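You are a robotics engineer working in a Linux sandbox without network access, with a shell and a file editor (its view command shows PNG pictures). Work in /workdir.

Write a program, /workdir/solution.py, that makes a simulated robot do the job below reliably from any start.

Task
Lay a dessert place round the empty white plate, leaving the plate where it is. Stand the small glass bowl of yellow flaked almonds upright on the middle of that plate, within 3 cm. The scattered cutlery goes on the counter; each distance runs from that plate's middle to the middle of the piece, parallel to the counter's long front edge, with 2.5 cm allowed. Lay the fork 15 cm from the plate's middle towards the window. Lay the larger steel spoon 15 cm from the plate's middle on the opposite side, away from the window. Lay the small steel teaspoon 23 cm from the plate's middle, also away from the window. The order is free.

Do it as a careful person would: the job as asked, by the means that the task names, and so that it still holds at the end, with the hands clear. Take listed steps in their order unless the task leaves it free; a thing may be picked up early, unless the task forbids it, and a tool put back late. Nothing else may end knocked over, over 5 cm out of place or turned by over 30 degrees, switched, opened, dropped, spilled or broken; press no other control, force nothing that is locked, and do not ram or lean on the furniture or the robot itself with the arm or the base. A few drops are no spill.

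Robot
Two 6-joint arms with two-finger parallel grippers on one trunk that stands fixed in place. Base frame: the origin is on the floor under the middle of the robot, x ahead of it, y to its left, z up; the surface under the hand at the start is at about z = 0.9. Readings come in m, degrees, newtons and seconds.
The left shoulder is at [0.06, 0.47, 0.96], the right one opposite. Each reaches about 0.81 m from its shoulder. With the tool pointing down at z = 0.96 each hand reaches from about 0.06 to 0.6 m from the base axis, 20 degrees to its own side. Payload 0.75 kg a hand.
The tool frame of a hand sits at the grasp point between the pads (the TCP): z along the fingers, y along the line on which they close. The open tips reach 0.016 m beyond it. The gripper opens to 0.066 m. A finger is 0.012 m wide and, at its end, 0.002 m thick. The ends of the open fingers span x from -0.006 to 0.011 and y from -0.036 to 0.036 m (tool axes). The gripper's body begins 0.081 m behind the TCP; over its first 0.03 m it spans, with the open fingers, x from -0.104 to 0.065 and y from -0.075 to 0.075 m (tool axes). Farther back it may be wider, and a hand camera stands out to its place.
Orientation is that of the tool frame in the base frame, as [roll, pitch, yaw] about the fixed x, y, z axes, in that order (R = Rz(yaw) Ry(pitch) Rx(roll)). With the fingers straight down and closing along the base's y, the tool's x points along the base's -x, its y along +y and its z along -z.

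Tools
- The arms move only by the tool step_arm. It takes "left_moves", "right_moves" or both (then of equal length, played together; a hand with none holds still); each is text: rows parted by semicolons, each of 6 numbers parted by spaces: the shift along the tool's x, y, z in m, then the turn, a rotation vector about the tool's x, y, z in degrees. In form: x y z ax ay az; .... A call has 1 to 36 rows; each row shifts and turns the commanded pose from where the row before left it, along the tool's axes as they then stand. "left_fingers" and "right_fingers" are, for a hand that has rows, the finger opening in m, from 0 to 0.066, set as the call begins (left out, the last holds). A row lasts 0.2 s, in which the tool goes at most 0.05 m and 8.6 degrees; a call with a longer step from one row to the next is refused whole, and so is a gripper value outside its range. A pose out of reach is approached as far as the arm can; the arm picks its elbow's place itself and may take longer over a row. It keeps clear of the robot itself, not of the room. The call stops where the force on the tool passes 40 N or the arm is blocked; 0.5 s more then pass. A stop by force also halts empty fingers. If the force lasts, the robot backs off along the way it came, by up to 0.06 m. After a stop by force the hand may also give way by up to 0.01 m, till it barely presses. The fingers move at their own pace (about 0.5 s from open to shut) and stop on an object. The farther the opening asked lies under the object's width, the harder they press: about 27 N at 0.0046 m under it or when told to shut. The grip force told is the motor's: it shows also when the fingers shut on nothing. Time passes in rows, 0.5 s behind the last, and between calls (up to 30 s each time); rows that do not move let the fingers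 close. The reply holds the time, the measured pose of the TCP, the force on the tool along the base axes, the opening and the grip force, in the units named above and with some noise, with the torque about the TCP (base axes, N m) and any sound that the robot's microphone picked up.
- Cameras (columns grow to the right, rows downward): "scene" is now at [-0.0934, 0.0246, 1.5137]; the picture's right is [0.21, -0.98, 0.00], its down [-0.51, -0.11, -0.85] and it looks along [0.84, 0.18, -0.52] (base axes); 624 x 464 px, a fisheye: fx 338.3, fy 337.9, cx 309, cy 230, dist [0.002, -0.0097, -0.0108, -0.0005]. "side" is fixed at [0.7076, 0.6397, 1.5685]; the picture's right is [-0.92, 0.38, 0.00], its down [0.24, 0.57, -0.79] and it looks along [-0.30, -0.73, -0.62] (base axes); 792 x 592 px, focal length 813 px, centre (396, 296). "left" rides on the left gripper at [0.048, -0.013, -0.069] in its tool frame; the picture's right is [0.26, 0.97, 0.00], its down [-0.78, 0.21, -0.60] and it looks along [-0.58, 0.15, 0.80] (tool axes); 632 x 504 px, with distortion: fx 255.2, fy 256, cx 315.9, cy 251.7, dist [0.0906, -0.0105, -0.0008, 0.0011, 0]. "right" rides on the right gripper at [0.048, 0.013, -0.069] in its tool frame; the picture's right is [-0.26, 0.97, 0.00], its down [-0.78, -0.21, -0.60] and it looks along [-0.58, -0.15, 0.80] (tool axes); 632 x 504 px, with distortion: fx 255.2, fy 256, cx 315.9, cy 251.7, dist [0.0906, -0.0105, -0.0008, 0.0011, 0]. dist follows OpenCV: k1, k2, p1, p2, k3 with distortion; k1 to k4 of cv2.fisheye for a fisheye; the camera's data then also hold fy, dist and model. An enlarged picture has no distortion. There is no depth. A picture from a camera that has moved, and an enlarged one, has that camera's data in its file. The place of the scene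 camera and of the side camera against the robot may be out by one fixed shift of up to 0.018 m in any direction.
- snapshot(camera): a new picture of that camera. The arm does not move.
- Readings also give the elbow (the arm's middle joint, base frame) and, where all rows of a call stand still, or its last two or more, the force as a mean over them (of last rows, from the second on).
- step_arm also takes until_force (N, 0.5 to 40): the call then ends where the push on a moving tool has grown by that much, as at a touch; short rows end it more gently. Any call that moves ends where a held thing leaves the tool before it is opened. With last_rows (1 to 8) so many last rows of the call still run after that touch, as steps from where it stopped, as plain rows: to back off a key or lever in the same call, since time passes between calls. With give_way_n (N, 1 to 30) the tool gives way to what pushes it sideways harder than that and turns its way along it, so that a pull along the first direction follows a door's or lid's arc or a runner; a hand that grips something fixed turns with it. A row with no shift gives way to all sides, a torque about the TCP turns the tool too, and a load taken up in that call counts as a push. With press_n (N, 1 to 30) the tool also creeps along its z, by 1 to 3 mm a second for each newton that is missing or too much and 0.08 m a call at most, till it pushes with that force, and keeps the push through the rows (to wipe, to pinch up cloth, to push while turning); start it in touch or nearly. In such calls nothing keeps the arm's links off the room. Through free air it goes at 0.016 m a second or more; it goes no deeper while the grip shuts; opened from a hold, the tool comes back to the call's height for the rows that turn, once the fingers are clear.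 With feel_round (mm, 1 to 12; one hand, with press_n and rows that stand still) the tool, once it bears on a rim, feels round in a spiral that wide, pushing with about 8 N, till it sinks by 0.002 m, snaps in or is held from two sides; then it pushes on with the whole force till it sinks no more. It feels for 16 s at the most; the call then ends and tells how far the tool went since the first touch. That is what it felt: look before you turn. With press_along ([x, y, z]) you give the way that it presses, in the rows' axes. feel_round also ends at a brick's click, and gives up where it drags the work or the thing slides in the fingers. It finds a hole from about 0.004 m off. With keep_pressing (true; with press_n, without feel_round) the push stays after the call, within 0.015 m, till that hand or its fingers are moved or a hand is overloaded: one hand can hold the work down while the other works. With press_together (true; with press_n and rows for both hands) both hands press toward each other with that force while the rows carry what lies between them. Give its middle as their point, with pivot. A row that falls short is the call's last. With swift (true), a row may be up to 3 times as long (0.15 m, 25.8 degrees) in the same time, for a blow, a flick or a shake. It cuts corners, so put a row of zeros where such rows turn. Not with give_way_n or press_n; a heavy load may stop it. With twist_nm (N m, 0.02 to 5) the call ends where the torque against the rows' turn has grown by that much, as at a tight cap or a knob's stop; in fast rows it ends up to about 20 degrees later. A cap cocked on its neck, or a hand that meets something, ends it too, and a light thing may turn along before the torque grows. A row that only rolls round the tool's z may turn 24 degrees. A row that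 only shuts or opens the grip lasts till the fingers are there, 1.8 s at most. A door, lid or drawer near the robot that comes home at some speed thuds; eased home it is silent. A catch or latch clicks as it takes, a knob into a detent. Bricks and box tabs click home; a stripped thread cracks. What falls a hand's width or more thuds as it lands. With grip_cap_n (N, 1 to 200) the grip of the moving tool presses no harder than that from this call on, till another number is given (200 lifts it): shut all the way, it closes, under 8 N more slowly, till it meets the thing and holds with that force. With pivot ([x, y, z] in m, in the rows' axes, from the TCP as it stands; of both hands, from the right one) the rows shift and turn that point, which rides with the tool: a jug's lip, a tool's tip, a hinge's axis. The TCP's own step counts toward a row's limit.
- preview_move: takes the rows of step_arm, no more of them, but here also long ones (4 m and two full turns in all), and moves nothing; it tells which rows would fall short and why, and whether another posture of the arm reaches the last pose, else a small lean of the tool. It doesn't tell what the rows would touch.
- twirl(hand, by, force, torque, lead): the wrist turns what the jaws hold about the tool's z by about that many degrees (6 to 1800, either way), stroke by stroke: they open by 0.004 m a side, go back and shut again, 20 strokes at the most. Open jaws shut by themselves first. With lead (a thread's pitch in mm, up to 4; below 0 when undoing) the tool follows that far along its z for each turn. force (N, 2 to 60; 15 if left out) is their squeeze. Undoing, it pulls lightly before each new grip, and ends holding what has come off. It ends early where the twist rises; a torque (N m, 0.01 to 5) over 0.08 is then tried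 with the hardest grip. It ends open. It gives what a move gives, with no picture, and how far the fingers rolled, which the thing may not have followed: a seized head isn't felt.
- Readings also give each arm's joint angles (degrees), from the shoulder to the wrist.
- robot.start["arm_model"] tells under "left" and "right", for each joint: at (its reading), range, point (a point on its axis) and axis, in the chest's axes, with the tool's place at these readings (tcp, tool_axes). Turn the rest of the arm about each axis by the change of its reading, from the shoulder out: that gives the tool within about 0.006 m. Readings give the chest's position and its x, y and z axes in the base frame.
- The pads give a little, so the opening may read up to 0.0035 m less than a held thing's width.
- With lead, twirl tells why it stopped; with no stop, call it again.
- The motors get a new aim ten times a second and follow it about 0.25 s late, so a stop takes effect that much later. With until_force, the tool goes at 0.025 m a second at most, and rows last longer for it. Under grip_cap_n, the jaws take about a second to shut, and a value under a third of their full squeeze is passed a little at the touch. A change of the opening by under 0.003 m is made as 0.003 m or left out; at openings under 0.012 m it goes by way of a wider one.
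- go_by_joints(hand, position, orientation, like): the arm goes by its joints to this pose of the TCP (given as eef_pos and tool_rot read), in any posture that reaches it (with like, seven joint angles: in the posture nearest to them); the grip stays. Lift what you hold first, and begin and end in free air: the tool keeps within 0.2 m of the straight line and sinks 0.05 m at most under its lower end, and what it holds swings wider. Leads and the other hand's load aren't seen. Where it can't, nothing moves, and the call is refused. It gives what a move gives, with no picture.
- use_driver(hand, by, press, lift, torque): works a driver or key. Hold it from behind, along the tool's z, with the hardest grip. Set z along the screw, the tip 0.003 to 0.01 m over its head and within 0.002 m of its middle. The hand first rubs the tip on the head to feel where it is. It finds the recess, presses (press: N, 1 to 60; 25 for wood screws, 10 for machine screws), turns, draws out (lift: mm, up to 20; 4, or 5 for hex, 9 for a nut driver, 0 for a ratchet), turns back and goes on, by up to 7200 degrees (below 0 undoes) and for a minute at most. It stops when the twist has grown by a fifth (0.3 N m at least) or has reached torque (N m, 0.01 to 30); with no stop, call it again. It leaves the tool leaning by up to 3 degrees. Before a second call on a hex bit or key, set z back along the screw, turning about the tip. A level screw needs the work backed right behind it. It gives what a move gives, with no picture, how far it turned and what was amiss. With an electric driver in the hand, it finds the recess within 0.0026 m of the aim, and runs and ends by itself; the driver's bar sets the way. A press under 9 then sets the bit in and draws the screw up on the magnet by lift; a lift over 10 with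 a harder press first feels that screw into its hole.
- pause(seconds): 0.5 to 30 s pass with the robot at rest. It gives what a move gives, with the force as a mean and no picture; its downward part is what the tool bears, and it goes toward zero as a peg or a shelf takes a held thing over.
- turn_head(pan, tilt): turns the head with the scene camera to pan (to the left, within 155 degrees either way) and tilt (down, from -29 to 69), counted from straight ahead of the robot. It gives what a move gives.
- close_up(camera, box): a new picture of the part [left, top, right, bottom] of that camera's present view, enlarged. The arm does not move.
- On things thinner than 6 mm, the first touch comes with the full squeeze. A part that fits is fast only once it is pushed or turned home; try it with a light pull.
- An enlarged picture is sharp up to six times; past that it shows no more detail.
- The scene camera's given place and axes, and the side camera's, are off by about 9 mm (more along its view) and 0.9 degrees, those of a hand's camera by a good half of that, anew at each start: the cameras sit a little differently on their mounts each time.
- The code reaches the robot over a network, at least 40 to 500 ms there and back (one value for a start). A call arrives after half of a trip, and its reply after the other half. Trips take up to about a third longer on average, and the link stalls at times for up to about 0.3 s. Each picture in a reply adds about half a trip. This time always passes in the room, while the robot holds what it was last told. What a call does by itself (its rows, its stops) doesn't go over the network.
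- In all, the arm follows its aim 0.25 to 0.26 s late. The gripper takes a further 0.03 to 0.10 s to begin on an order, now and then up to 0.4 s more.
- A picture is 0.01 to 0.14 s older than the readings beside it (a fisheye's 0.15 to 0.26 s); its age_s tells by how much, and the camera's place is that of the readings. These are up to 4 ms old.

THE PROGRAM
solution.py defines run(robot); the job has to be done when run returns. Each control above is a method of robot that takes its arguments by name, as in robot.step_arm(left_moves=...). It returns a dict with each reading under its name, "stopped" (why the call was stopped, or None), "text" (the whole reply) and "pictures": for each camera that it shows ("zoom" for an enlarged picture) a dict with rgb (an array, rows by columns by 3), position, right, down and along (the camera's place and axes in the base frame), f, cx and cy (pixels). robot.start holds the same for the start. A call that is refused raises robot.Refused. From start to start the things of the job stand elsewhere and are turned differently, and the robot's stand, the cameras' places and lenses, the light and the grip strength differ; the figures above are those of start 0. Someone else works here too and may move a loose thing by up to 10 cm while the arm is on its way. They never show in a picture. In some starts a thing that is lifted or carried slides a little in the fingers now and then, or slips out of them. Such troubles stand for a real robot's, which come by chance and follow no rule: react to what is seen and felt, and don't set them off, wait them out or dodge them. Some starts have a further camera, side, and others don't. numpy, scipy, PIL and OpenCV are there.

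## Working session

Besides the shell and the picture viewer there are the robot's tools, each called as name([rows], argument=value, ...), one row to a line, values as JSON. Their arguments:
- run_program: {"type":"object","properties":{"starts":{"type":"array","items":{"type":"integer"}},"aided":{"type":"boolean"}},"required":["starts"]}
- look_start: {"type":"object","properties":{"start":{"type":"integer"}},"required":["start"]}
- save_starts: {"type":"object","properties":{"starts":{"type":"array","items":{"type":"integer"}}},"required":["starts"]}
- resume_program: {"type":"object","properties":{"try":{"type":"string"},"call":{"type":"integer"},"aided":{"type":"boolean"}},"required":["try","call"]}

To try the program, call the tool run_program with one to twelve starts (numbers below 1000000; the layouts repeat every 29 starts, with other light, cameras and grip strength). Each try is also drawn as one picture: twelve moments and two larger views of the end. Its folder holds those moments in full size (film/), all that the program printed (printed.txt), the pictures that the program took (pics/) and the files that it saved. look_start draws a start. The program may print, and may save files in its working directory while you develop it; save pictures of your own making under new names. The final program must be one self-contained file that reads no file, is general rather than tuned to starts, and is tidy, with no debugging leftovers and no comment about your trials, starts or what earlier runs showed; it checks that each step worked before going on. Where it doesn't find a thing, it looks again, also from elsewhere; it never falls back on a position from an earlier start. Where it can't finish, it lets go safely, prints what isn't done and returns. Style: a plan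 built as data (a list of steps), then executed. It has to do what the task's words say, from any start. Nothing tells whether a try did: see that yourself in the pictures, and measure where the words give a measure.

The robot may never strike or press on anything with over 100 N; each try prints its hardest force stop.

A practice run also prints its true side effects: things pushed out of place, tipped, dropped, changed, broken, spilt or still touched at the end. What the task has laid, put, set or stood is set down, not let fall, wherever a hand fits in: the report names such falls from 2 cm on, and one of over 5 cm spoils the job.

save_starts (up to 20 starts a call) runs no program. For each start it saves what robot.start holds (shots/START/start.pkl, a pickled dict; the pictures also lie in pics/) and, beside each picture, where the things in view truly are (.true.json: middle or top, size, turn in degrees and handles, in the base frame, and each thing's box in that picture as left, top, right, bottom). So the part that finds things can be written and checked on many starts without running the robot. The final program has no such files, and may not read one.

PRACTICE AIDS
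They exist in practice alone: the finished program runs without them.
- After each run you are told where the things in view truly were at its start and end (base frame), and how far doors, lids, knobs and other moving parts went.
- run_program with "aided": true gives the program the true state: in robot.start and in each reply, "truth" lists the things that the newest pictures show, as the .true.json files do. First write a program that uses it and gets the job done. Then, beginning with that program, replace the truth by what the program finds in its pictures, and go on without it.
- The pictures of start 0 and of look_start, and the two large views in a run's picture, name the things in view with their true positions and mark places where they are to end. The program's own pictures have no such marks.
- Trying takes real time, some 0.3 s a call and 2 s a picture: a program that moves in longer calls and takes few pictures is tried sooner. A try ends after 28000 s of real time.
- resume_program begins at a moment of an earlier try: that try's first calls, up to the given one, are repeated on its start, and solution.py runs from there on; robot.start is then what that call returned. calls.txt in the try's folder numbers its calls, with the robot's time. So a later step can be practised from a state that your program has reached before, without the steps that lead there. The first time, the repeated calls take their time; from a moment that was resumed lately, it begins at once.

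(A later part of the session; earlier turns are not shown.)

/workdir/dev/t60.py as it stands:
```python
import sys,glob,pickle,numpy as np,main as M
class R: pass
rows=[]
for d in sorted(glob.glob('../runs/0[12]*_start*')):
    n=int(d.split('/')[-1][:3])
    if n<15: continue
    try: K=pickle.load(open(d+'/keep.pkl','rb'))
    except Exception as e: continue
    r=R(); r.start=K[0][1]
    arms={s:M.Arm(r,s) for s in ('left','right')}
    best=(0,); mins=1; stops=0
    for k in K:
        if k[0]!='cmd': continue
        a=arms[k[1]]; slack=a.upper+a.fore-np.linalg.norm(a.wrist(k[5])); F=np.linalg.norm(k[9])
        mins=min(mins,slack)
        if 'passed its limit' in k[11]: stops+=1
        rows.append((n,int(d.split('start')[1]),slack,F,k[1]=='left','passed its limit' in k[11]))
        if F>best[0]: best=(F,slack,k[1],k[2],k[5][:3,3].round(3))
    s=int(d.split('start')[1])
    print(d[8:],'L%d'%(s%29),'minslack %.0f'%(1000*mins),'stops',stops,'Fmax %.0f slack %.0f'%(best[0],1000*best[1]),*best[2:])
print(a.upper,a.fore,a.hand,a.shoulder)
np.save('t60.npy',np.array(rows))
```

run_program(starts=[107,108,114,116,118,122,123,126,129,132])

```text
start 107: the program ran to its end; ended at 276 s after 246 calls; force stops 0; side effects: none; picture: runs/030_start107/film.png
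truly, at the start (base frame, m): smoked glass bowl middle [0.689, -0.309, 0.926], turned -90.0 degrees; side plate middle [0.584, -0.058, 0.91], turned -90.0 degrees; fork middle [0.282, 0.157, 0.911], turned -75.0 degrees; kitchen counter top [0.685, -0.5, 0.9], turned -90.0 degrees; spoon middle [0.296, -0.162, 0.909], turned 70.0 degrees; teaspoon middle [0.539, -0.402, 0.907], turned -30.0 degrees; banana middle [0.65, 0.52, 0.919], turned 0.0 degrees; saffron box lid middle [0.697, -0.399, 0.93], turned -92.0 degrees; saffron box middle [0.696, -0.398, 0.925], turned -92.0 degrees; top counter drawer middle [0.482, -0.5, 0.771], slid to 0.0 (shut 0.0, open 0.475); fluted glass bowl middle [0.658, -0.544, 0.928], turned -90.0 degrees; grape middle [0.728, -0.362, 0.927], turned -90.0 degrees; grape middle [0.735, -0.384, 0.933], turned -90.0 degrees; grape middle [0.725, -0.415, 0.914], turned -90.0 degrees; apple middle [0.73, -0.453, 0.944], turned -90.0 degrees; grape middle [0.731, -0.381, 0.914], turned -90.0 degrees
truly, at the end (base frame, m): smoked glass bowl middle [0.587, -0.058, 0.933], turned -58.0 degrees; side plate middle [0.584, -0.058, 0.91], turned -90.0 degrees; fork middle [0.589, 0.091, 0.911], turned -1.0 degrees; kitchen counter top [0.685, -0.5, 0.9], turned -90.0 degrees; spoon middle [0.586, -0.21, 0.909], turned -1.0 degrees; teaspoon middle [0.585, -0.289, 0.907], turned 0.0 degrees; window handle middle [0.524, 0.678, 1.447], turned to 0.0 degrees (shut 0.0, open 90.0)
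truly, parts that move: top counter drawer slides from 0 (shut) to 475 (open) mm: 0 at the start, 0 to 0 on the way, 0 at the end; baking cupboard door turns from 0 (shut) to 108 (open) degrees: 0 at the start, 0 to 0 on the way, 0 at the end; window handle turns from 0 (shut) to 90 (open) degrees: 0 at the start, 0 to 0 on the way, 0 at the end
bowl: right hand, to x 0.589, y -0.057
fork: left hand, to x 0.590, y 0.093
spoon: right hand, to x 0.589, y -0.207
teaspoon: right hand, to x 0.588, y -0.287
done: the place is laid

start 108: the program ran to its end; ended at 362 s after 264 calls; force stops 0; side effects: none; picture: runs/030_start108/film.png
truly, at the start (base frame, m): smoked glass bowl middle [0.689, -0.209, 0.926], turned -90.0 degrees; side plate middle [0.541, 0.053, 0.91], turned -90.0 degrees; fork middle [0.283, 0.134, 0.911], turned -75.0 degrees; kitchen counter top [0.685, -0.4, 0.9], turned -90.0 degrees; spoon middle [0.341, -0.17, 0.909], turned 70.0 degrees; teaspoon middle [0.481, -0.34, 0.907], turned -30.0 degrees
truly, at the end (base frame, m): smoked glass bowl middle [0.545, 0.054, 0.933], turned -46.0 degrees; side plate middle [0.541, 0.053, 0.91], turned -90.0 degrees; fork middle [0.542, 0.202, 0.911], turned 2.0 degrees; kitchen counter top [0.685, -0.4, 0.9], turned -90.0 degrees; spoon middle [0.541, -0.096, 0.909], turned 1.0 degrees; teaspoon middle [0.542, -0.177, 0.907], turned 1.0 degrees; top counter drawer middle [0.482, -0.4, 0.771], slid to 0.0 (shut 0.0, open 0.475); fluted glass bowl middle [0.659, -0.444, 0.928], turned -90.0 degrees
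truly, parts that move: top counter drawer slides from 0 (shut) to 475 (open) mm: 0 at the start, 0 to 0 on the way, 0 at the end; baking cupboard door turns from 0 (shut) to 108 (open) degrees: 0 at the start, 0 to 0 on the way, 0 at the end; second counter drawer slides from 0 (shut) to 475 (open) mm: 0 at the start, 0 to 0 on the way, 0 at the end
bowl: right hand, to x 0.539, y 0.050
fork: left hand, to x 0.540, y 0.200
setback: the fork is not where it was
fork: left hand, to x 0.540, y 0.200
spoon: right hand, to x 0.538, y -0.100
teaspoon: right hand, to x 0.538, y -0.180
done: the place is laid

start 114: the program ran to its end; ended at 324 s after 259 calls; force stops 0; side effects: none; picture: runs/030_start114/film.png
truly, at the start (base frame, m): smoked glass bowl middle [0.689, -0.209, 0.926], turned -90.0 degrees; side plate middle [0.534, 0.059, 0.91], turned -90.0 degrees; fork middle [0.285, 0.171, 0.911], turned -75.0 degrees; kitchen counter top [0.685, -0.4, 0.9], turned -90.0 degrees; spoon middle [0.343, -0.233, 0.909], turned 70.0 degrees; teaspoon middle [0.541, -0.244, 0.907], turned -30.0 degrees; top counter drawer middle [0.482, -0.4, 0.771], slid to 0.0 (shut 0.0, open 0.475)
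truly, at the end (base frame, m): smoked glass bowl middle [0.536, 0.05, 0.933], turned -50.0 degrees; side plate middle [0.534, 0.059, 0.91], turned -90.0 degrees; fork middle [0.536, 0.209, 0.911], turned 0.0 degrees; kitchen counter top [0.685, -0.4, 0.9], turned -90.0 degrees; spoon middle [0.538, -0.09, 0.909], turned -1.0 degrees; teaspoon middle [0.536, -0.17, 0.907], turned -1.0 degrees; top counter drawer middle [0.482, -0.4, 0.771], slid to 0.0 (shut 0.0, open 0.475); fluted glass bowl middle [0.659, -0.444, 0.928], turned -90.0 degrees
truly, parts that move: top counter drawer slides from 0 (shut) to 475 (open) mm: 0 at the start, 0 to 0 on the way, 0 at the end; baking cupboard door turns from 0 (shut) to 108 (open) degrees: 0 at the start, 0 to 0 on the way, 0 at the end; second counter drawer slides from 0 (shut) to 475 (open) mm: 0 at the start, 0 to 0 on the way, 0 at the end
bowl: right hand, to x 0.540, y 0.060
fork: left hand, to x 0.541, y 0.210
spoon: right hand, to x 0.540, y -0.090
teaspoon: right hand, to x 0.539, y -0.170
done: the place is laid

start 116: the program ran to its end; ended at 551 s after 361 calls; force stops 0; side effects: none; picture: runs/030_start116/film.png
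truly, at the start (base frame, m): smoked glass bowl middle [0.689, -0.208, 0.926], turned -90.0 degrees; side plate middle [0.539, 0.091, 0.91], turned -90.0 degrees; fork middle [0.298, 0.214, 0.911], turned -75.0 degrees; kitchen counter top [0.685, -0.4, 0.9], turned -90.0 degrees; spoon middle [0.299, -0.004, 0.909], turned 70.0 degrees; teaspoon middle [0.31, -0.285, 0.907], turned -30.0 degrees; whisk middle [0.575, -0.73, 0.927], turned 86.0 degrees; wooden spoon middle [0.517, -0.97, 0.908], turned 92.0 degrees; fluted glass bowl middle [0.7, -0.575, 0.928], turned -83.0 degrees
truly, at the end (base frame, m): smoked glass bowl middle [0.543, 0.088, 0.933], turned -12.0 degrees; side plate middle [0.539, 0.091, 0.91], turned -90.0 degrees; fork middle [0.539, 0.24, 0.911], turned 0.0 degrees; kitchen counter top [0.685, -0.4, 0.9], turned -90.0 degrees; spoon middle [0.541, -0.058, 0.909], turned 0.0 degrees; teaspoon middle [0.537, -0.138, 0.907], turned 0.0 degrees; top counter drawer middle [0.482, -0.4, 0.771], slid to 0.0 (shut 0.0, open 0.475); fluted glass bowl middle [0.659, -0.443, 0.928], turned -90.0 degrees
truly, parts that move: top counter drawer slides from 0 (shut) to 475 (open) mm: 0 at the start, 0 to 0 on the way, 0 at the end; baking cupboard door turns from 0 (shut) to 108 (open) degrees: 0 at the start, 0 to 0 on the way, 0 at the end; second counter drawer slides from 0 (shut) to 475 (open) mm: 0 at the start, 0 to 0 on the way, 0 at the end
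fork: left hand, to x 0.543, y 0.239
spoon: right hand, to x 0.542, y -0.061
bowl: right hand, to x 0.375, y -0.000
setback: the right arm stopped: stopped in row 2 (right hand): the held thing left the tool; the commanded pose is now the measured one
bowl: right hand, to x 0.375, y -0.000
bowl: left hand, to x 0.542, y 0.089
teaspoon: right hand, to x 0.541, y -0.141
done: the place is laid

start 118: the program ran to its end; ended at 526 s after 345 calls; force stops 0; side effects: none; picture: runs/030_start118/film.png
truly, at the start (base frame, m): smoked glass bowl middle [0.739, -0.258, 0.926], turned -90.0 degrees; side plate middle [0.593, 0.067, 0.91], turned -90.0 degrees; fork middle [0.372, 0.167, 0.911], turned -75.0 degrees; kitchen counter top [0.735, -0.45, 0.9], turned -90.0 degrees; spoon middle [0.358, -0.195, 0.909], turned 70.0 degrees; teaspoon middle [0.512, -0.312, 0.907], turned -30.0 degrees; whisk middle [0.625, -0.78, 0.927], turned 86.0 degrees; wooden spoon middle [0.567, -1.02, 0.908], turned 92.0 degrees
truly, at the end (base frame, m): smoked glass bowl middle [0.601, 0.065, 0.933], turned -57.0 degrees; side plate middle [0.593, 0.067, 0.91], turned -90.0 degrees; fork middle [0.594, 0.218, 0.911], turned 1.0 degrees; kitchen counter top [0.735, -0.45, 0.9], turned -90.0 degrees; spoon middle [0.599, -0.078, 0.909], turned 2.0 degrees; teaspoon middle [0.597, -0.162, 0.907], turned -1.0 degrees
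truly, parts that move: baking cupboard door turns from 0 (shut) to 108 (open) degrees: 0 at the start, 0 to 0 on the way, 0 at the end; top counter drawer slides from 0 (shut) to 475 (open) mm: 0 at the start, 0 to 0 on the way, 0 at the end; second counter drawer slides from 0 (shut) to 475 (open) mm: 0 at the start, 0 to 0 on the way, 0 at the end
fork: left hand, to x 0.595, y 0.215
bowl: right hand, to x 0.410, y -0.000
bowl: left hand, to x 0.594, y 0.065
spoon: right hand, to x 0.594, y -0.085
setback: the spoon is not where it was
spoon: right hand, to x 0.594, y -0.085
teaspoon: right hand, to x 0.593, y -0.165
done: the place is laid

start 122: the program ran to its end; ended at 412 s after 306 calls; force stops 0; side effects: none; picture: runs/030_start122/film.png
truly, at the start (base frame, m): smoked glass bowl middle [0.689, -0.308, 0.926], turned -90.0 degrees; side plate middle [0.564, 0.045, 0.91], turned -90.0 degrees; fork middle [0.269, 0.176, 0.911], turned -75.0 degrees; kitchen counter top [0.685, -0.5, 0.9], turned -90.0 degrees; spoon middle [0.292, -0.08, 0.909], turned 70.0 degrees; teaspoon middle [0.546, -0.295, 0.907], turned -30.0 degrees; whisk middle [0.575, -0.83, 0.927], turned 86.0 degrees; wooden spoon middle [0.517, -1.07, 0.908], turned 92.0 degrees; fluted glass bowl middle [0.7, -0.675, 0.928], turned -83.0 degrees; top counter drawer middle [0.482, -0.5, 0.771], slid to 0.0 (shut 0.0, open 0.475); fluted glass bowl middle [0.659, -0.543, 0.928], turned -90.0 degrees
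truly, at the end (base frame, m): smoked glass bowl middle [0.566, 0.045, 0.933], turned -21.0 degrees; side plate middle [0.564, 0.045, 0.91], turned -90.0 degrees; fork middle [0.563, 0.194, 0.911], turned -1.0 degrees; kitchen counter top [0.685, -0.5, 0.9], turned -90.0 degrees; spoon middle [0.567, -0.103, 0.909], turned -1.0 degrees; teaspoon middle [0.565, -0.183, 0.907], turned 0.0 degrees; top counter drawer middle [0.482, -0.5, 0.771], slid to 0.0 (shut 0.0, open 0.475); window handle middle [0.524, 0.679, 1.447], turned to 0.0 degrees (shut 0.0, open 90.0)
truly, parts that move: top counter drawer slides from 0 (shut) to 475 (open) mm: 0 at the start, 0 to 0 on the way, 0 at the end; window handle turns from 0 (shut) to 90 (open) degrees: 0 at the start, 0 to 0 on the way, 0 at the end; baking cupboard door turns from 0 (shut) to 108 (open) degrees: 0 at the start, 0 to 0 on the way, 0 at the end
fork: left hand, to x 0.569, y 0.194
spoon: right hand, to x 0.568, y -0.106
spoon: right hand, to x 0.568, y -0.106
teaspoon: right hand, to x 0.568, y -0.186
bowl: right hand, to x 0.568, y 0.044
done: the place is laid

start 123: the program ran to its end; ended at 366 s after 274 calls; force stops 0; side effects: none; picture: runs/030_start123/film.png
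truly, at the start (base frame, m): smoked glass bowl middle [0.689, -0.308, 0.926], turned -90.0 degrees; side plate middle [0.542, 0.036, 0.91], turned -90.0 degrees; fork middle [0.275, -0.057, 0.911], turned -75.0 degrees; kitchen counter top [0.685, -0.5, 0.9], turned -90.0 degrees; spoon middle [0.414, -0.182, 0.909], turned 70.0 degrees; teaspoon middle [0.441, -0.359, 0.907], turned -30.0 degrees; whisk middle [0.575, -0.83, 0.927], turned 86.0 degrees; wooden spoon middle [0.517, -1.07, 0.908], turned 92.0 degrees
truly, at the end (base frame, m): smoked glass bowl middle [0.546, 0.038, 0.933], turned -23.0 degrees; side plate middle [0.542, 0.036, 0.91], turned -90.0 degrees; fork middle [0.541, 0.186, 0.911], turned -1.0 degrees; kitchen counter top [0.685, -0.5, 0.9], turned -90.0 degrees; spoon middle [0.545, -0.111, 0.909], turned 1.0 degrees; teaspoon middle [0.542, -0.192, 0.907], turned 1.0 degrees; window handle middle [0.524, 0.679, 1.447], turned to 0.0 degrees (shut 0.0, open 90.0); top counter drawer middle [0.482, -0.5, 0.771], slid to 0.0 (shut 0.0, open 0.475); banana middle [0.65, 0.52, 0.919], turned 0.0 degrees
truly, parts that move: top counter drawer slides from 0 (shut) to 475 (open) mm: 0 at the start, 0 to 0 on the way, 0 at the end; baking cupboard door turns from 0 (shut) to 108 (open) degrees: 0 at the start, 0 to 0 on the way, 0 at the end; window handle turns from 0 (shut) to 90 (open) degrees: 0 at the start, 0 to 0 on the way, 0 at the end
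bowl: right hand, to x 0.548, y 0.036
fork: left hand, to x 0.549, y 0.186
spoon: right hand, to x 0.548, y -0.114
setback: the spoon is not where it was
spoon: right hand, to x 0.547, y -0.114
teaspoon: right hand, to x 0.546, y -0.194
done: the place is laid

start 126: the program ran to its end; ended at 339 s after 251 calls; force stops 0; side effects: none; picture: runs/030_start126/film.png
truly, at the start (base frame, m): smoked glass bowl middle [0.689, -0.208, 0.926], turned -90.0 degrees; side plate middle [0.522, 0.058, 0.91], turned -90.0 degrees; fork middle [0.292, 0.158, 0.911], turned -75.0 degrees; kitchen counter top [0.685, -0.4, 0.9], turned -90.0 degrees; spoon middle [0.291, -0.136, 0.909], turned 70.0 degrees; teaspoon middle [0.523, -0.248, 0.907], turned -30.0 degrees; top counter drawer middle [0.482, -0.4, 0.771], slid to 0.0 (shut 0.0, open 0.475); saffron box lid middle [0.697, -0.299, 0.93], turned -92.0 degrees; saffron box middle [0.696, -0.298, 0.925], turned -92.0 degrees
truly, at the end (base frame, m): smoked glass bowl middle [0.526, 0.062, 0.933], turned -40.0 degrees; side plate middle [0.522, 0.058, 0.91], turned -90.0 degrees; fork middle [0.523, 0.208, 0.911], turned 0.0 degrees; kitchen counter top [0.685, -0.4, 0.9], turned -90.0 degrees; spoon middle [0.527, -0.09, 0.909], turned 0.0 degrees; teaspoon middle [0.524, -0.17, 0.907], turned 0.0 degrees; top counter drawer middle [0.482, -0.4, 0.771], slid to 0.0 (shut 0.0, open 0.475); fluted glass bowl middle [0.659, -0.443, 0.928], turned -90.0 degrees
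truly, parts that move: top counter drawer slides from 0 (shut) to 475 (open) mm: 0 at the start, 0 to 0 on the way, 0 at the end; baking cupboard door turns from 0 (shut) to 108 (open) degrees: 0 at the start, 0 to 0 on the way, 0 at the end; second counter drawer slides from 0 (shut) to 475 (open) mm: 0 at the start, 0 to 0 on the way, 0 at the end
bowl: right hand, to x 0.525, y 0.058
fork: left hand, to x 0.526, y 0.208
teaspoon: right hand, to x 0.524, y -0.172
spoon: right hand, to x 0.524, y -0.092
done: the place is laid

start 129: the program ran to its end; ended at 336 s after 251 calls; force stops 0; side effects: none; picture: runs/030_start129/film.png
truly, at the start (base frame, m): smoked glass bowl middle [0.689, -0.258, 0.926], turned -90.0 degrees; side plate middle [0.505, 0.091, 0.91], turned -90.0 degrees; fork middle [0.304, 0.145, 0.911], turned -75.0 degrees; kitchen counter top [0.685, -0.45, 0.9], turned -90.0 degrees; spoon middle [0.362, -0.154, 0.909], turned 70.0 degrees; teaspoon middle [0.454, -0.436, 0.907], turned -30.0 degrees; whisk middle [0.575, -0.78, 0.927], turned 86.0 degrees; wooden spoon middle [0.517, -1.02, 0.908], turned 92.0 degrees
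truly, at the end (base frame, m): smoked glass bowl middle [0.511, 0.086, 0.933], turned -28.0 degrees; side plate middle [0.505, 0.091, 0.91], turned -90.0 degrees; fork middle [0.506, 0.241, 0.911], turned -1.0 degrees; kitchen counter top [0.685, -0.45, 0.9], turned -90.0 degrees; spoon middle [0.507, -0.058, 0.909], turned 0.0 degrees; teaspoon middle [0.507, -0.139, 0.907], turned 0.0 degrees; top counter drawer middle [0.482, -0.45, 0.771], slid to 0.0 (shut 0.0, open 0.475); fluted glass bowl middle [0.659, -0.493, 0.928], turned -90.0 degrees
truly, parts that move: top counter drawer slides from 0 (shut) to 475 (open) mm: 0 at the start, 0 to 0 on the way, 0 at the end; baking cupboard door turns from 0 (shut) to 108 (open) degrees: 0 at the start, 0 to 0 on the way, 0 at the end; second counter drawer slides from 0 (shut) to 475 (open) mm: 0 at the start, 0 to 0 on the way, 0 at the end
bowl: right hand, to x 0.509, y 0.091
fork: left hand, to x 0.509, y 0.241
spoon: right hand, to x 0.509, y -0.059
teaspoon: right hand, to x 0.509, y -0.139
done: the place is laid

start 132: the program ran to its end; ended at 367 s after 284 calls; force stops 0; side effects: none; picture: runs/030_start132/film.png
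truly, at the start (base frame, m): smoked glass bowl middle [0.689, -0.209, 0.926], turned -90.0 degrees; side plate middle [0.522, 0.096, 0.91], turned -90.0 degrees; fork middle [0.353, 0.285, 0.911], turned -75.0 degrees; kitchen counter top [0.685, -0.4, 0.9], turned -90.0 degrees; spoon middle [0.427, -0.125, 0.909], turned 70.0 degrees; teaspoon middle [0.324, -0.311, 0.907], turned -30.0 degrees; whisk middle [0.575, -0.73, 0.927], turned 86.0 degrees; wooden spoon middle [0.517, -0.97, 0.908], turned 92.0 degrees; fluted glass bowl middle [0.7, -0.575, 0.928], turned -83.0 degrees
truly, at the end (base frame, m): smoked glass bowl middle [0.525, 0.102, 0.933], turned -28.0 degrees; side plate middle [0.522, 0.096, 0.91], turned -90.0 degrees; fork middle [0.523, 0.246, 0.911], turned 0.0 degrees; kitchen counter top [0.685, -0.4, 0.9], turned -90.0 degrees; spoon middle [0.525, -0.052, 0.909], turned 0.0 degrees; teaspoon middle [0.524, -0.134, 0.907], turned 0.0 degrees; top counter drawer middle [0.482, -0.4, 0.771], slid to 0.0 (shut 0.0, open 0.475); fluted glass bowl middle [0.659, -0.444, 0.928], turned -90.0 degrees
truly, parts that move: top counter drawer slides from 0 (shut) to 475 (open) mm: 0 at the start, 0 to 0 on the way, 0 at the end; baking cupboard door turns from 0 (shut) to 108 (open) degrees: 0 at the start, 0 to 0 on the way, 0 at the end; second counter drawer slides from 0 (shut) to 475 (open) mm: 0 at the start, 0 to 0 on the way, 0 at the end
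fork: left hand, to x 0.527, y 0.246
spoon: right hand, to x 0.527, y -0.054
teaspoon: right hand, to x 0.527, y -0.134
setback: the right arm stopped: stopped in row 1 (right hand): the held thing left the tool; the commanded pose is now the measured one
teaspoon: right hand, to x 0.527, y -0.134
bowl: right hand, to x 0.527, y 0.096
done: the place is laid
```

```bash
cd /workdir/dev; grep -E "PRINT|SURVEY|TAKEN|NEAR spoon|grip<|release<|LOOK.* put" ../runs/030_start122/log.txt | cut -c1-250 | sed -n 6,34p; python t60.py | grep -E '^0(29|30)' | awk '{print $1,$2,$4,$6,$8,$10,$11,$12}' | sort -k5 -n | tail -6
```

```text
t83 l n3 release<let_go<transfer<execute aim [555.3 196.5 917.8] lag [-0.3 -1.5  0.1] rotlag [-0.7  0.3 -0.1] true [557.7 194.2 918.5] rot [ -0.4 -11.7   0. ] w33.6 g0 F[-12.7   7.7  -1.5] 
SURVEY {'plate': [568.0, 44.0, 900.0, 0], 'bowl': [693.0, -313.0, 900.0, 0], 'fork': [566.0, 194.0, 900.0, -1], 'spoon': [293.0, -80.0, 900.0, 70], 'teaspoon': [550.0, -299.0, 900.0, -30]}
PRINT spoon: right hand, to x 0.568, y -0.106
   NEAR spoon (array([-0.1, -1.7,  0. ]), 0.0, 'rock', 0)
   NEAR spoon (array([0.3, 0.7, 0. ]), 0.0, 'rock', 0)
   NEAR spoon (array([-0.7, -0.5,  0. ]), 0.0, 'rock', 0)
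t130 r n6 grip<take<transfer<execute aim [286.9 -83.9 924.2] lag [ 2.1 -2.7 -5.6] rotlag [-1.2 -0.6 -0.1] true [289.6 -95.  922.3] rot [ 15.3 -21.7  68.9] w6.8 g27 F[-0.3 -2.4  2.4] 
   TAKEN spoon error [-0.3 -1.9 -4.1] dz 3.8 rot [0.  0.  0.2] w6.8
   LOOK #12 put<transfer<execute<lay_place n75 shift [ 3.3 -8.2  1.3] turn [ 3.8  3.  -5.3] true [ 557.5 -107.3  945.8]  0.3s
t160 r n3 release<let_go<transfer<execute aim [551.7 -97.6 923.9] lag [-1.4  6.9  0. ] rotlag [-0.1 -1.   1. ] true [553.6 -98.9 925.2] rot [ 11.2 -27.7  -0.7] w33.1 g0 F[4.5 7.7 5.4] 
SURVEY {'plate': [568.0, 44.0, 900.0, 0], 'bowl': [693.0, -313.0, 900.0, 0], 'fork': [566.0, 194.0, 900.0, -1], 'spoon': [567.0, -86.0, 901.0, 19, 17], 'teaspoon': [550.0, -299.0, 900.0, -30]}
PRINT spoon: right hand, to x 0.568, y -0.106
   NEAR spoon (array([-0.7, -0.2,  0. ]), -0.9, 'rock', 17)
   NEAR spoon (array([-0.7, -0.2,  0. ]), 0.0, 'rock', 17)
   NEAR spoon (array([0., 0., 0.]), -0.3, 'rock', 17)
t210 r n6 grip<take<transfer<execute aim [552.9 -87.2 927.6] lag [ 0.  -1.7 -5. ] rotlag [-1.1 -0.3  0.1] true [557.4 -96.6 926.7] rot [ 20.7 -21.9  13.9] w6.8 g27 F[0.7 0.1 5.1] 
   TAKEN spoon error [-4.   0.8 -7.6] dz 8.4 rot [-0.   0.  -0.1] w6.8
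   LOOK #17 put<transfer<execute<lay_place n71 shift [ 3.3 -7.9  1.5] turn [ 3.7  3.  -5.1] true [ 557.6 -105.6  964.6]  0.4s
t232 r n3 release<let_go<transfer<execute aim [553.3 -97.4 930.5] lag [-0.3 -3.2 -7.1] rotlag [-1.3  0.1 -0.1] true [ 556.3 -108.5  924.9] rot [  7.2 -26.6  -1.9] w33.8 g0 F[4.2 4.1 6.4] 
SURVEY {'plate': [568.0, 44.0, 900.0, 0], 'bowl': [692.0, -313.0, 900.0, 0], 'fork': [566.0, 194.0, 900.0, -1], 'spoon': [572.0, -105.0, 900.0, -1], 'teaspoon': [550.0, -299.0, 900.0, -30]}
PRINT teaspoon: right hand, to x 0.568, y -0.186
t278 r n6 grip<take<transfer<execute aim [ 538.8 -286.3  921.5] lag [ 2.1 -3.  -0.7] rotlag [-1.1 -0.2 -0. ] true [ 542.4 -296.1  922. ] rot [ -4.9 -17.8 -29.9] w5.3 g27 F[10.8  5.8 11.4] 
   TAKEN teaspoon error [-2.  -1.1 -3.4] dz 3.9 rot [ 0.1 -0.3  0. ] w5.3
   LOOK #22 put<transfer<execute<lay_place n106 shift [ 2.5 -6.7  2. ] turn [ 3.3  2.2 -5.6] true [ 560.8 -184.6  949.1]  0.4s
t308 r n3 release<let_go<transfer<execute aim [ 556.  -177.   924.4] lag [ 0.7  2.  -4.3] rotlag [-0.6 -0.4  0.4] true [ 559.2 -181.7  922.1] rot [  0.5 -17.9   0.4] w33.8 g0 F[12.9 10.5  8.3] 
SURVEY {'plate': [568.0, 44.0, 900.0, 0], 'bowl': [692.0, -313.0, 900.0, 0], 'fork': [566.0, 194.0, 900.0, -1], 'spoon': [572.0, -106.0, 900.0, -1], 'teaspoon': [569.0, -186.0, 900.0, 1]}
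PRINT bowl: right hand, to x 0.568, y 0.044
t350 r n6 grip<take<transfer<execute aim [ 669.8 -254.7  958.5] lag [-0.6 -1.3 -9.9] rotlag [-1.3  0.7 -0.3] true [ 671.9 -266.2  947.6] rot [-16.1 -39.3  36.2] w4.4 g11 F[-10.3  -4.6   0.4] 
   TAKEN bowl error [-0.8 -0.5  2. ] dz -0.9 rot [0.1 0.2 0.1] w4.4
029_start102 L15 36 0 31 53 left follow<carry<transfer<execute
029_start103 L16 8 0 31 8 left follow<go<close_in<take
029_start100 L13 9 0 32 41 right follow<carry<transfer<execute
029_start101 L14 32 0 33 55 right follow<carry<transfer<execute
029_start99 L12 6 0 35 22 left follow<go<close_in<take
029_start106 L19 33 0 37 37 right follow<go<settle<put
```

```bash
cd /workdir; cat dev/mk.sh; bash dev/mk.sh; wc -l solution.py; diff solution.py dev/main.py | head; awk 'length>100' solution.py | wc -l; grep -n -i -E "debug|truth|trial|start [0-9]|earlier|pickle|open\(|imwrite|save" solution.py
```

```text
#!/bin/bash
cd /workdir
if [ "$1" = d ]; then cat dev/main.py dev/debug.py > solution.py; else cp dev/main.py solution.py; fi
python3 -m py_compile solution.py && rm -rf __pycache__
1250 solution.py
111
```

```bash
cd /workdir; sed -n 1,420p solution.py
```

```text
"""Lay a dessert place round the white plate.

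The head camera surveys the counter in enlarged pictures, and the things are found by their outlines.
A plan, a list of transfers, is built from that and carried out, with a new survey after each transfer.
The joint readings are too rough for thin cutlery, so each hand finds its true pose by matching the
counter's speckle in its own camera against the survey, and finds the last millimetres by touch.

Poses are 4 x 4 matrices in the base frame; lengths are in metres and angles in radians.
"""
import itertools
import math
from contextlib import suppress
from dataclasses import dataclass, replace
from functools import cache

import cv2
import numpy as np
from scipy import ndimage, optimize
from scipy.spatial.transform import Rotation

# ---------------------------------------------------------------- geometry

COUNTER_Z = 0.9
UP = np.array([0.0, 0.0, 1.0])


def frame(position=(0, 0, 0), rotation=np.eye(3)):
    pose = np.eye(4)
    pose[:3, :3], pose[:3, 3] = rotation, position
    return pose


def turn(axis, angle):
    return frame(rotation=Rotation.from_euler(axis, angle).as_matrix())


def lying(xy, yaw=0.0, z=COUNTER_Z):
    return frame((xy[0], xy[1], z)) @ turn("z", yaw)


def shifted(pose, shift):
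    return frame(shift) @ pose


def placed(pose, points):
    return points @ pose[:3, :3].T + pose[:3, 3]


def yaw_of(pose):
    return math.atan2(pose[1, 0], pose[0, 0])


def apart(a, b):
    return float(np.linalg.norm(a[:2, 3] - b[:2, 3]))


def wrapped(angle):
    return (angle + math.pi) % (2 * math.pi) - math.pi


def spread(reach, step):
    return np.linspace(-reach, reach, 2 * round(reach / step) + 1)


def unit(vectors):
    return vectors / np.maximum(np.linalg.norm(vectors, axis=-1, keepdims=True), 1e-9)


def from_rotvec(vector):
    return Rotation.from_rotvec(vector).as_matrix()


def to_rotvec(matrix):
    return Rotation.from_matrix(matrix).as_rotvec()


def circle(radius, z):
    angles = np.radians(np.arange(0, 360, 15))
    return np.column_stack([radius * np.cos(angles), radius * np.sin(angles), z + 0 * angles])


# ---------------------------------------------------------------- the job and its things

PLATE_RADIUS, PLATE_RIM, PLATE_WELL = 0.1, 0.019, 0.007
BOWL_RADIUS, BOWL_RIM, BOWL_FLARE = 0.0548, 0.052, math.radians(16)
ALMONDS_RADIUS, ALMONDS_LEVEL = 0.03, 0.02

# Distance from the plate's middle along the front edge. The window is at the counter's left end (+).
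SETTING = {"bowl": 0.0, "fork": 0.15, "spoon": -0.15, "teaspoon": -0.23}
ALLOWED = {"bowl": 0.03, "fork": 0.025, "spoon": 0.025, "teaspoon": 0.025}

# Cutlery outlines: (distance from the handle's end, half width, height over the counter) in mm.
FORK_PROFILE = [(0, 2, 1.5), (5, 6, 1.5), (29, 6.2, 3.8), (54, 5.3, 7), (79, 4, 10), (103, 2.7, 12), (111, 3, 11.8),
                (119, 6, 11), (128, 10, 9.3), (138, 12, 6.4), (148, 12.2, 3.8), (156, 11.5, 3), (163, 11.2, 4.3),
                (173, 11, 9), (195, 10.3, 21.5)]
SPOON_PROFILE = [(0, 2, 1.5), (5, 6, 1.5), (29, 6.4, 2.7), (54, 5.8, 6.4), (79, 4.5, 11), (104, 3.2, 15.5),
                 (119, 2.8, 17), (126, 3.5, 16.3), (129, 9, 16), (135, 14.5, 15.5), (144, 18.3, 15), (155, 19.5, 15),
                 (166, 18.2, 15), (177, 14, 15.3), (185, 8, 15.5), (189, 1, 15.6)]


class Setback(Exception):
    """A step did not go as planned; the counter has to be looked at again."""


class Piece:
    """The outline of a piece of cutlery about its middle, with x pointing from handle to head."""

    def __init__(self, profile, neck, tines_from=None, scale=1.0):
        table = np.array(profile) * scale / 1000
        self.length = table[-1, 0]
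        self.neck = neck * scale / 1000 - self.length / 2
        self.along, self.half_width, self.height = table[:, 0] - self.length / 2, table[:, 1], table[:, 2]
        edges = [np.column_stack([self.along, side * self.half_width, self.height]) for side in (1, -1)]
        if tines_from:
            tines = edges[0][table[:, 0] >= tines_from / 1000]
            edges += [tines * [1, share, 1] for share in (-0.3, 0.3)]
        lines = [resample(edge, 0.002) for edge in edges]
        self.starts, self.ends = np.vstack([line[:-1] for line in lines]), np.vstack([line[1:] for line in lines])
        x, y, _ = (self.starts + self.ends).T / 2
        cuts = [(self.neck - self.length / 2) / 2, self.neck, (self.neck + self.length / 2) / 2]
        self.parts = np.eye(8, dtype=np.float32)[2 * np.digitize(x, cuts) + (y > 0)]

    def height_at(self, along):
        return np.interp(along, self.along, self.height)

    def roll(self, angle, along=0.0):
        """A turn about the piece's length that leaves this place of its handle where it is."""
        height = self.height_at(along)
        return frame((0, 0, height)) @ turn("x", angle) @ frame((0, 0, -height))


def turned_over(profile):
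    """The profile of a piece that has rolled over and rests on the top of its handle."""
    along, half_width, height = np.array(profile, float).T
    slope = np.max((height[1:] - height[0]) / along[1:])
    return np.column_stack([along, half_width, 2 * height[0] + slope * along - height])


def both_faces(profile, **marks):
    return Piece(profile, **marks), Piece(turned_over(profile), **marks)


def resample(line, step):
    run = np.concatenate([[0], np.cumsum(np.linalg.norm(np.diff(line, axis=0), axis=1))])
    at = np.linspace(0, run[-1], round(run[-1] / step) + 1)
    return np.column_stack([np.interp(at, run, column) for column in line.T])


OUTLINES = {"fork": both_faces(FORK_PROFILE, neck=111, tines_from=148),
            "spoon": both_faces(SPOON_PROFILE, neck=126),
            "teaspoon": both_faces(SPOON_PROFILE, neck=126, scale=0.74)}
PIECES = {name: face_up for name, (face_up, _) in OUTLINES.items()}
# A spoon may also rest rocked to either side on its round head.
ROCKS = {"fork": (0.0,), "spoon": (0.0, 0.3, -0.3), "teaspoon": (0.0, 0.3, -0.3)}
THINGS = ("plate", *SETTING)
BOWL_BODY = np.vstack([circle(BOWL_RADIUS, BOWL_RIM), circle(0.047, 0.025), circle(0.028, 0.0)])

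# ---------------------------------------------------------------- pictures


@dataclass
class View:
    """A picture with its camera; the rows of `axes` are the picture's right, down and along."""
    rgb: np.ndarray
    position: np.ndarray
    axes: np.ndarray
    focal: np.ndarray
    centre: np.ndarray
    dist: tuple = ()

    @classmethod
    def of(cls, picture):
        axes = Rotation.from_matrix([picture[key] for key in ("right", "down", "along")]).as_matrix()
        return cls(picture["rgb"], np.array(picture["position"], float), axes,
                   np.array([picture["f"], picture.get("fy", picture["f"])]),
                   np.array([picture["cx"], picture["cy"]]) - 0.5, tuple(picture.get("dist", ())))

    def moved(self, change):
        """The same picture from a camera shifted by change[:3] and turned by change[3:]."""
        return replace(self, position=self.position + change[:3], axes=self.axes @ from_rotvec(change[3:]).T)

    def pixels(self, points):
        local = (points - self.position) @ self.axes.T
        uv = np.clip(local[..., :2] / np.maximum(local[..., 2:], 1e-4), -2, 2)
        if self.dist:
            k1, k2, p1, p2, _ = self.dist
            u, v = np.moveaxis(uv, -1, 0)
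            r2 = np.minimum(u * u + v * v, 4)
            gain = 1 + k1 * r2 + k2 * r2 * r2
            uv = np.stack([u * gain + 2 * p1 * u * v + p2 * (r2 + 2 * u * u),
                           v * gain + 2 * p2 * u * v + p1 * (r2 + 2 * v * v)], -1)
        return uv * self.focal + self.centre

    def on_counter(self, pixels):
        """The points of the counter at these pixels of an undistorted picture."""
        rays = (pixels - self.centre) / self.focal @ self.axes[:2] + self.axes[2]
        return self.position + rays * (COUNTER_Z - self.position[2]) / rays[..., 2:]

    def colours(self, points):
        return cv2.remap(self.rgb, self.pixels(points).astype(np.float32), None, cv2.INTER_LINEAR)

    def without(self, points):
        """The picture with the body that these points span blacked out."""
        outline = cv2.convexHull(self.pixels(points).round().astype(np.int32))
        return replace(self, rgb=cv2.fillConvexPoly(self.rgb.copy(), outline, 0))


def stitch(tiles):
    """Blend enlarged pictures from one camera pose into a single view."""
    focal = np.mean([tile.focal for tile in tiles], axis=0)
    corners = np.array([(corner - tile.centre) / tile.focal
                        for tile in tiles for corner in (0, np.array(tile.rgb.shape[1::-1]))])
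    centre = -corners.min(0) * focal
    width, height = np.ceil(np.ptp(corners, axis=0) * focal).astype(int)
    rgb, weight = np.zeros((height, width, 3), np.uint8), np.zeros((height, width), np.float32)
    for tile in tiles:
        scale = focal / tile.focal
        warp = np.column_stack([np.diag(scale), centre - tile.centre * scale])
        inside = np.pad(np.ones(np.subtract(tile.rgb.shape[:2], 4), np.uint8), 2)
        ramp = cv2.warpAffine(cv2.distanceTransform(inside, cv2.DIST_L1, 3), warp, (width, height))
        rgb = cv2.blendLinear(rgb, cv2.warpAffine(tile.rgb, warp, (width, height), flags=cv2.INTER_CUBIC), weight, ramp)
        weight += ramp
    return replace(tiles[0], rgb=rgb, focal=focal, centre=centre)


def blur(image, sigma):
    return cv2.GaussianBlur(image, (0, 0), sigma)


def shrink(image, factor):
    return cv2.resize(image, None, fx=1 / factor, fy=1 / factor, interpolation=cv2.INTER_AREA)


def wide_blur(image, sigma):
    return cv2.resize(blur(shrink(image, 8), sigma / 8), image.shape[1::-1])


def correlate(image, kernel):
    return cv2.filter2D(image, -1, kernel, borderType=cv2.BORDER_CONSTANT)


def peaks(scores, spacing, least, most):
    found = np.argwhere((scores == ndimage.maximum_filter(scores, spacing)) & (scores > least))
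    return sorted(map(tuple, found), key=lambda cell: -scores[cell])[:most]


class Chart:
    """A view laid flat on the level z, over a box (low corner, high corner); rows run along x."""

    def __init__(self, view, box, cell, z=COUNTER_Z):
        self.view, self.low, self.cell, self.z = view, np.array(box[0], float), cell, z
        counts = np.round((box[1] - self.low) / cell).astype(int)
        self.x, self.y = np.ix_(*(low + cell * np.arange(count) for low, count in zip(self.low, counts)))
        rgb = np.vstack([view.colours(np.dstack(np.broadcast_arrays(strip, self.y, z)))
                         for strip in np.array_split(self.x, 16)])
        self.seen = cv2.erode(rgb.any(2).astype(np.uint8), np.ones((9, 9))) > 0
        self.shade = np.log(rgb.mean(2, dtype=np.float32) + 12)

    def place(self, cells):
        xy = self.low + np.asarray(cells) * self.cell
        return np.concatenate([xy, np.full(xy.shape[:-1] + (1,), self.z)], -1)

    def cells(self, points):
        """Where points of any height show in the chart."""
        eye = self.view.position
        flat = eye[:2] + (points[..., :2] - eye[:2]) * (eye[2] - self.z) / (eye[2] - points[..., 2:])
        return (flat - self.low) / self.cell

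    def behind(self, front, depth):
        """The cells that lie more than this depth behind the counter's front edge."""
        return (self.x - front[0, 3]) * front[0, 0] - depth > (front[1, 3] - self.y) * front[1, 0]

    def speckle(self):
        band = blur(self.shade, 0.001 / self.cell) - blur(self.shade, 0.004 / self.cell)
        return self.seen * band / np.sqrt(blur(band * band, 0.006 / self.cell) + 0.02 ** 2)


def box_round(point, reach):
    return point[:2] - reach, point[:2] + reach


# ---------------------------------------------------------------- where the cameras truly are

HAND_DOUBT = np.array([0.008] * 3 + [0.07] * 3)
HEAD_DOUBT = np.array([0.012] * 3 + [0.015] * 3)
FEWEST_MATCHES = 22
TIP_REACH = 0.016
# The end of a finger as its hand's camera sees it: corners in the tool frame, with y counted from the pad.
FINGER_OUTLINE = np.array([(0.0128, 0.0127, -0.0053), (0.0094, 0, TIP_REACH), (-0.0009, 0, TIP_REACH),
                           (-0.0091, 0.0022, -0.0075)])
FINGERS_FIT = 0.75


@dataclass
class Sighting:
    score: float
    pose: np.ndarray


def best_of(sightings):
    return max(sightings, key=lambda sighting: sighting.score, default=None)


def find_mount(view, opening):
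    """The shift that puts the dark fingers where a picture shows them; the view's pose is in the tool frame."""
    line = resample(FINGER_OUTLINE + [0, opening / 2, 0], 0.0012)
    outlines = np.array([line, line[::-1] * [1, -1, 1]])
    runs = unit(np.diff(view.pixels(outlines), axis=1)).reshape(-1, 2)
    outward = np.column_stack([-runs[:, 1], runs[:, 0]])
    points = (outlines[:, 1:] + outlines[:, :-1]).reshape(-1, 3) / 2
    shade, best = np.log(view.rgb.mean(2, dtype=np.float32) + 12), np.zeros(3)
    for reach, step, sigma in ((0.0144, 0.0012, 2.0), (0.0016, 0.0002, 1.0)):
        shifts = best + np.array(list(itertools.product(spread(reach, step), repeat=3))) * [1, 1, 2.5] @ view.axes
        slope = np.dstack([cv2.Sobel(blur(shade, sigma), -1, *order) for order in ((1, 0), (0, 1))])
        slope /= np.sqrt((slope ** 2).sum(2, keepdims=True) + 0.15 ** 2)
        at = np.vstack([np.float32(view.pixels(points - some[:, None])) for some in np.array_split(shifts, 16)])
        scores = (cv2.remap(slope, at, None, cv2.INTER_LINEAR) * outward).sum(2).mean(1)
        best = shifts[scores.argmax()]
    return Sighting(scores.max(), frame(best))


def match_speckle(view, survey, doubt):
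    """Pixels of a hand's view and the points of the surveyed counter that they show, or None."""
    cell, half = 0.001, 16
    span, reach = float(np.clip(2.2 * (view.position[2] - COUNTER_Z), 0.15, 0.32)), round(doubt / cell)
    chart = Chart(view, box_round(view.position, span), cell)
    mine = chart.speckle()
    known = Chart(survey, box_round(view.position, span + reach * cell), cell).speckle()
    here, there = [], []
    for i, j in itertools.product(range(half, len(mine) - half, round(span / cell / 15)), repeat=2):
        patch = mine[i - half:i + half + 1, j - half:j + half + 1]
        if not patch.all() or patch.std() < 0.5:
            continue
        window = known[i - half:i + half + 2 * reach + 1, j - half:j + half + 2 * reach + 1]
        fit = cv2.matchTemplate(window, patch, cv2.TM_CCORR) / patch.size / patch.std()
        a, b = np.unravel_index(fit.argmax(), fit.shape)
        if fit[a, b] > 0.4 and 0 < a < fit.shape[0] - 1 and 0 < b < fit.shape[1] - 1:
            here.append((i, j))
            there.append((i + a - reach + summit(*fit[a - 1:a + 2, b]), j + b - reach + summit(*fit[a, b - 1:b + 2])))
    if len(here) < 8:
        return None
    here, there = np.array(here, float), np.array(there, float)
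    agreeing = cv2.findHomography(here, there, cv2.RANSAC, 1.5, maxIters=4000)[1].ravel() > 0
    if agreeing.sum() < 8:
        return None
    return view.pixels(chart.place(here[agreeing])), chart.place(there[agreeing])


def summit(before, top, after):
    """The offset of a parabola's top from the middle one of three samples."""
    return 0.5 * (after - before) / max(2 * top - before - after, 1e-9)


def locate(view, survey, guess=np.zeros(6)):
    """The change that brings a hand's camera to its true pose, and the matches that show it, or None."""
    change = guess
    for doubt in (0.05, 0.012, 0.005):
        match = match_speckle(view.moved(change), survey, doubt)
        if match is None:
            return None
        pixels, points = match
        change = optimize.least_squares(
            lambda c: np.append(view.moved(c).pixels(points) - pixels, c / HAND_DOUBT),
            change, loss="soft_l1", x_scale=HAND_DOUBT).x
    misfit = np.linalg.norm(view.moved(change).pixels(points) - pixels, axis=1)
    if len(pixels) < FEWEST_MATCHES or np.median(misfit) > 1.2:
        return None
    return change, pixels, points


def head_error(survey, hand_views):
    """The change of the head camera's pose that makes the counter look the same from the hands."""
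    fixes = [(view, *fix) for view in hand_views if (fix := locate(view, survey))]

    def misfit(changes):
        head, *hands = changes.reshape(-1, 6)
        parts = [head / HEAD_DOUBT]
        for change, (view, _, pixels, points) in zip(hands, fixes):
            points = survey.moved(head).on_counter(survey.pixels(points))
            parts += [change / HAND_DOUBT, (view.moved(change).pixels(points) - pixels).ravel()]
        return np.concatenate(parts)

    first = np.concatenate([np.zeros(6), *(fix[1] for fix in fixes)])
    return optimize.least_squares(misfit, first, x_scale="jac").x[:6]


# ---------------------------------------------------------------- finding the things

PIECE_FIT, PLATE_FIT, BOWL_FIT = 0.44, 0.4, 0.3
FAINT_PIECE_FIT = 0.35      # steel that is as bright as the counter round it
CLOSE_PIECE_FIT, CLOSE_RING_FIT = 0.3, 0.2      # enough for a thing that is seen where it is expected
SURVEY_BOX = ((0.15, -0.7), (0.87, 0.57))
FARTHEST_PIECE = 0.76


def edge_directions(shade):
    """For the finest detail of a picture: (cos, sin) of twice its direction times its energy, and that energy."""
    fine = blur(shade, 0.4)
    fine -= 0.8 * blur(fine, 1.2)
    dx, dy = cv2.Sobel(fine, -1, 0, 1), cv2.Sobel(fine, -1, 1, 0)
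    return np.dstack([blur(dy * dy - dx * dx, 1.0), blur(-2 * dx * dy, 1.0)]), blur(dx * dx + dy * dy, 1.0)


class Edges(Chart):
    """A chart of the sharp edges: `field` holds (cos, sin) of twice their direction, weighted up to 1."""

    def __init__(self, view, box, z=COUNTER_Z, fewest_parts=6):
        super().__init__(view, box, 0.0005, z)
        self.fewest_parts = fewest_parts
        self.field, energy = edge_directions(self.shade)
        usual = np.exp(wide_blur(np.log(energy + 1e-4), 24))
        self.field *= (self.seen / (energy + usual))[..., None]
        self.field -= wide_blur(self.field, 48)
        self.field *= self.seen[..., None]

    def agreement(self, starts, ends, shifts):
        """How well an edge runs along each short line (columns) under each shift (rows)."""
        a, b = self.cells(starts), self.cells(ends)
        at = np.float32((a + b) / 2) + np.float32(self.cells(starts[0] + shifts) - a[0])[:, None]
        field = cv2.remap(self.field, np.ascontiguousarray(at[..., ::-1]), None, cv2.INTER_LINEAR)
```

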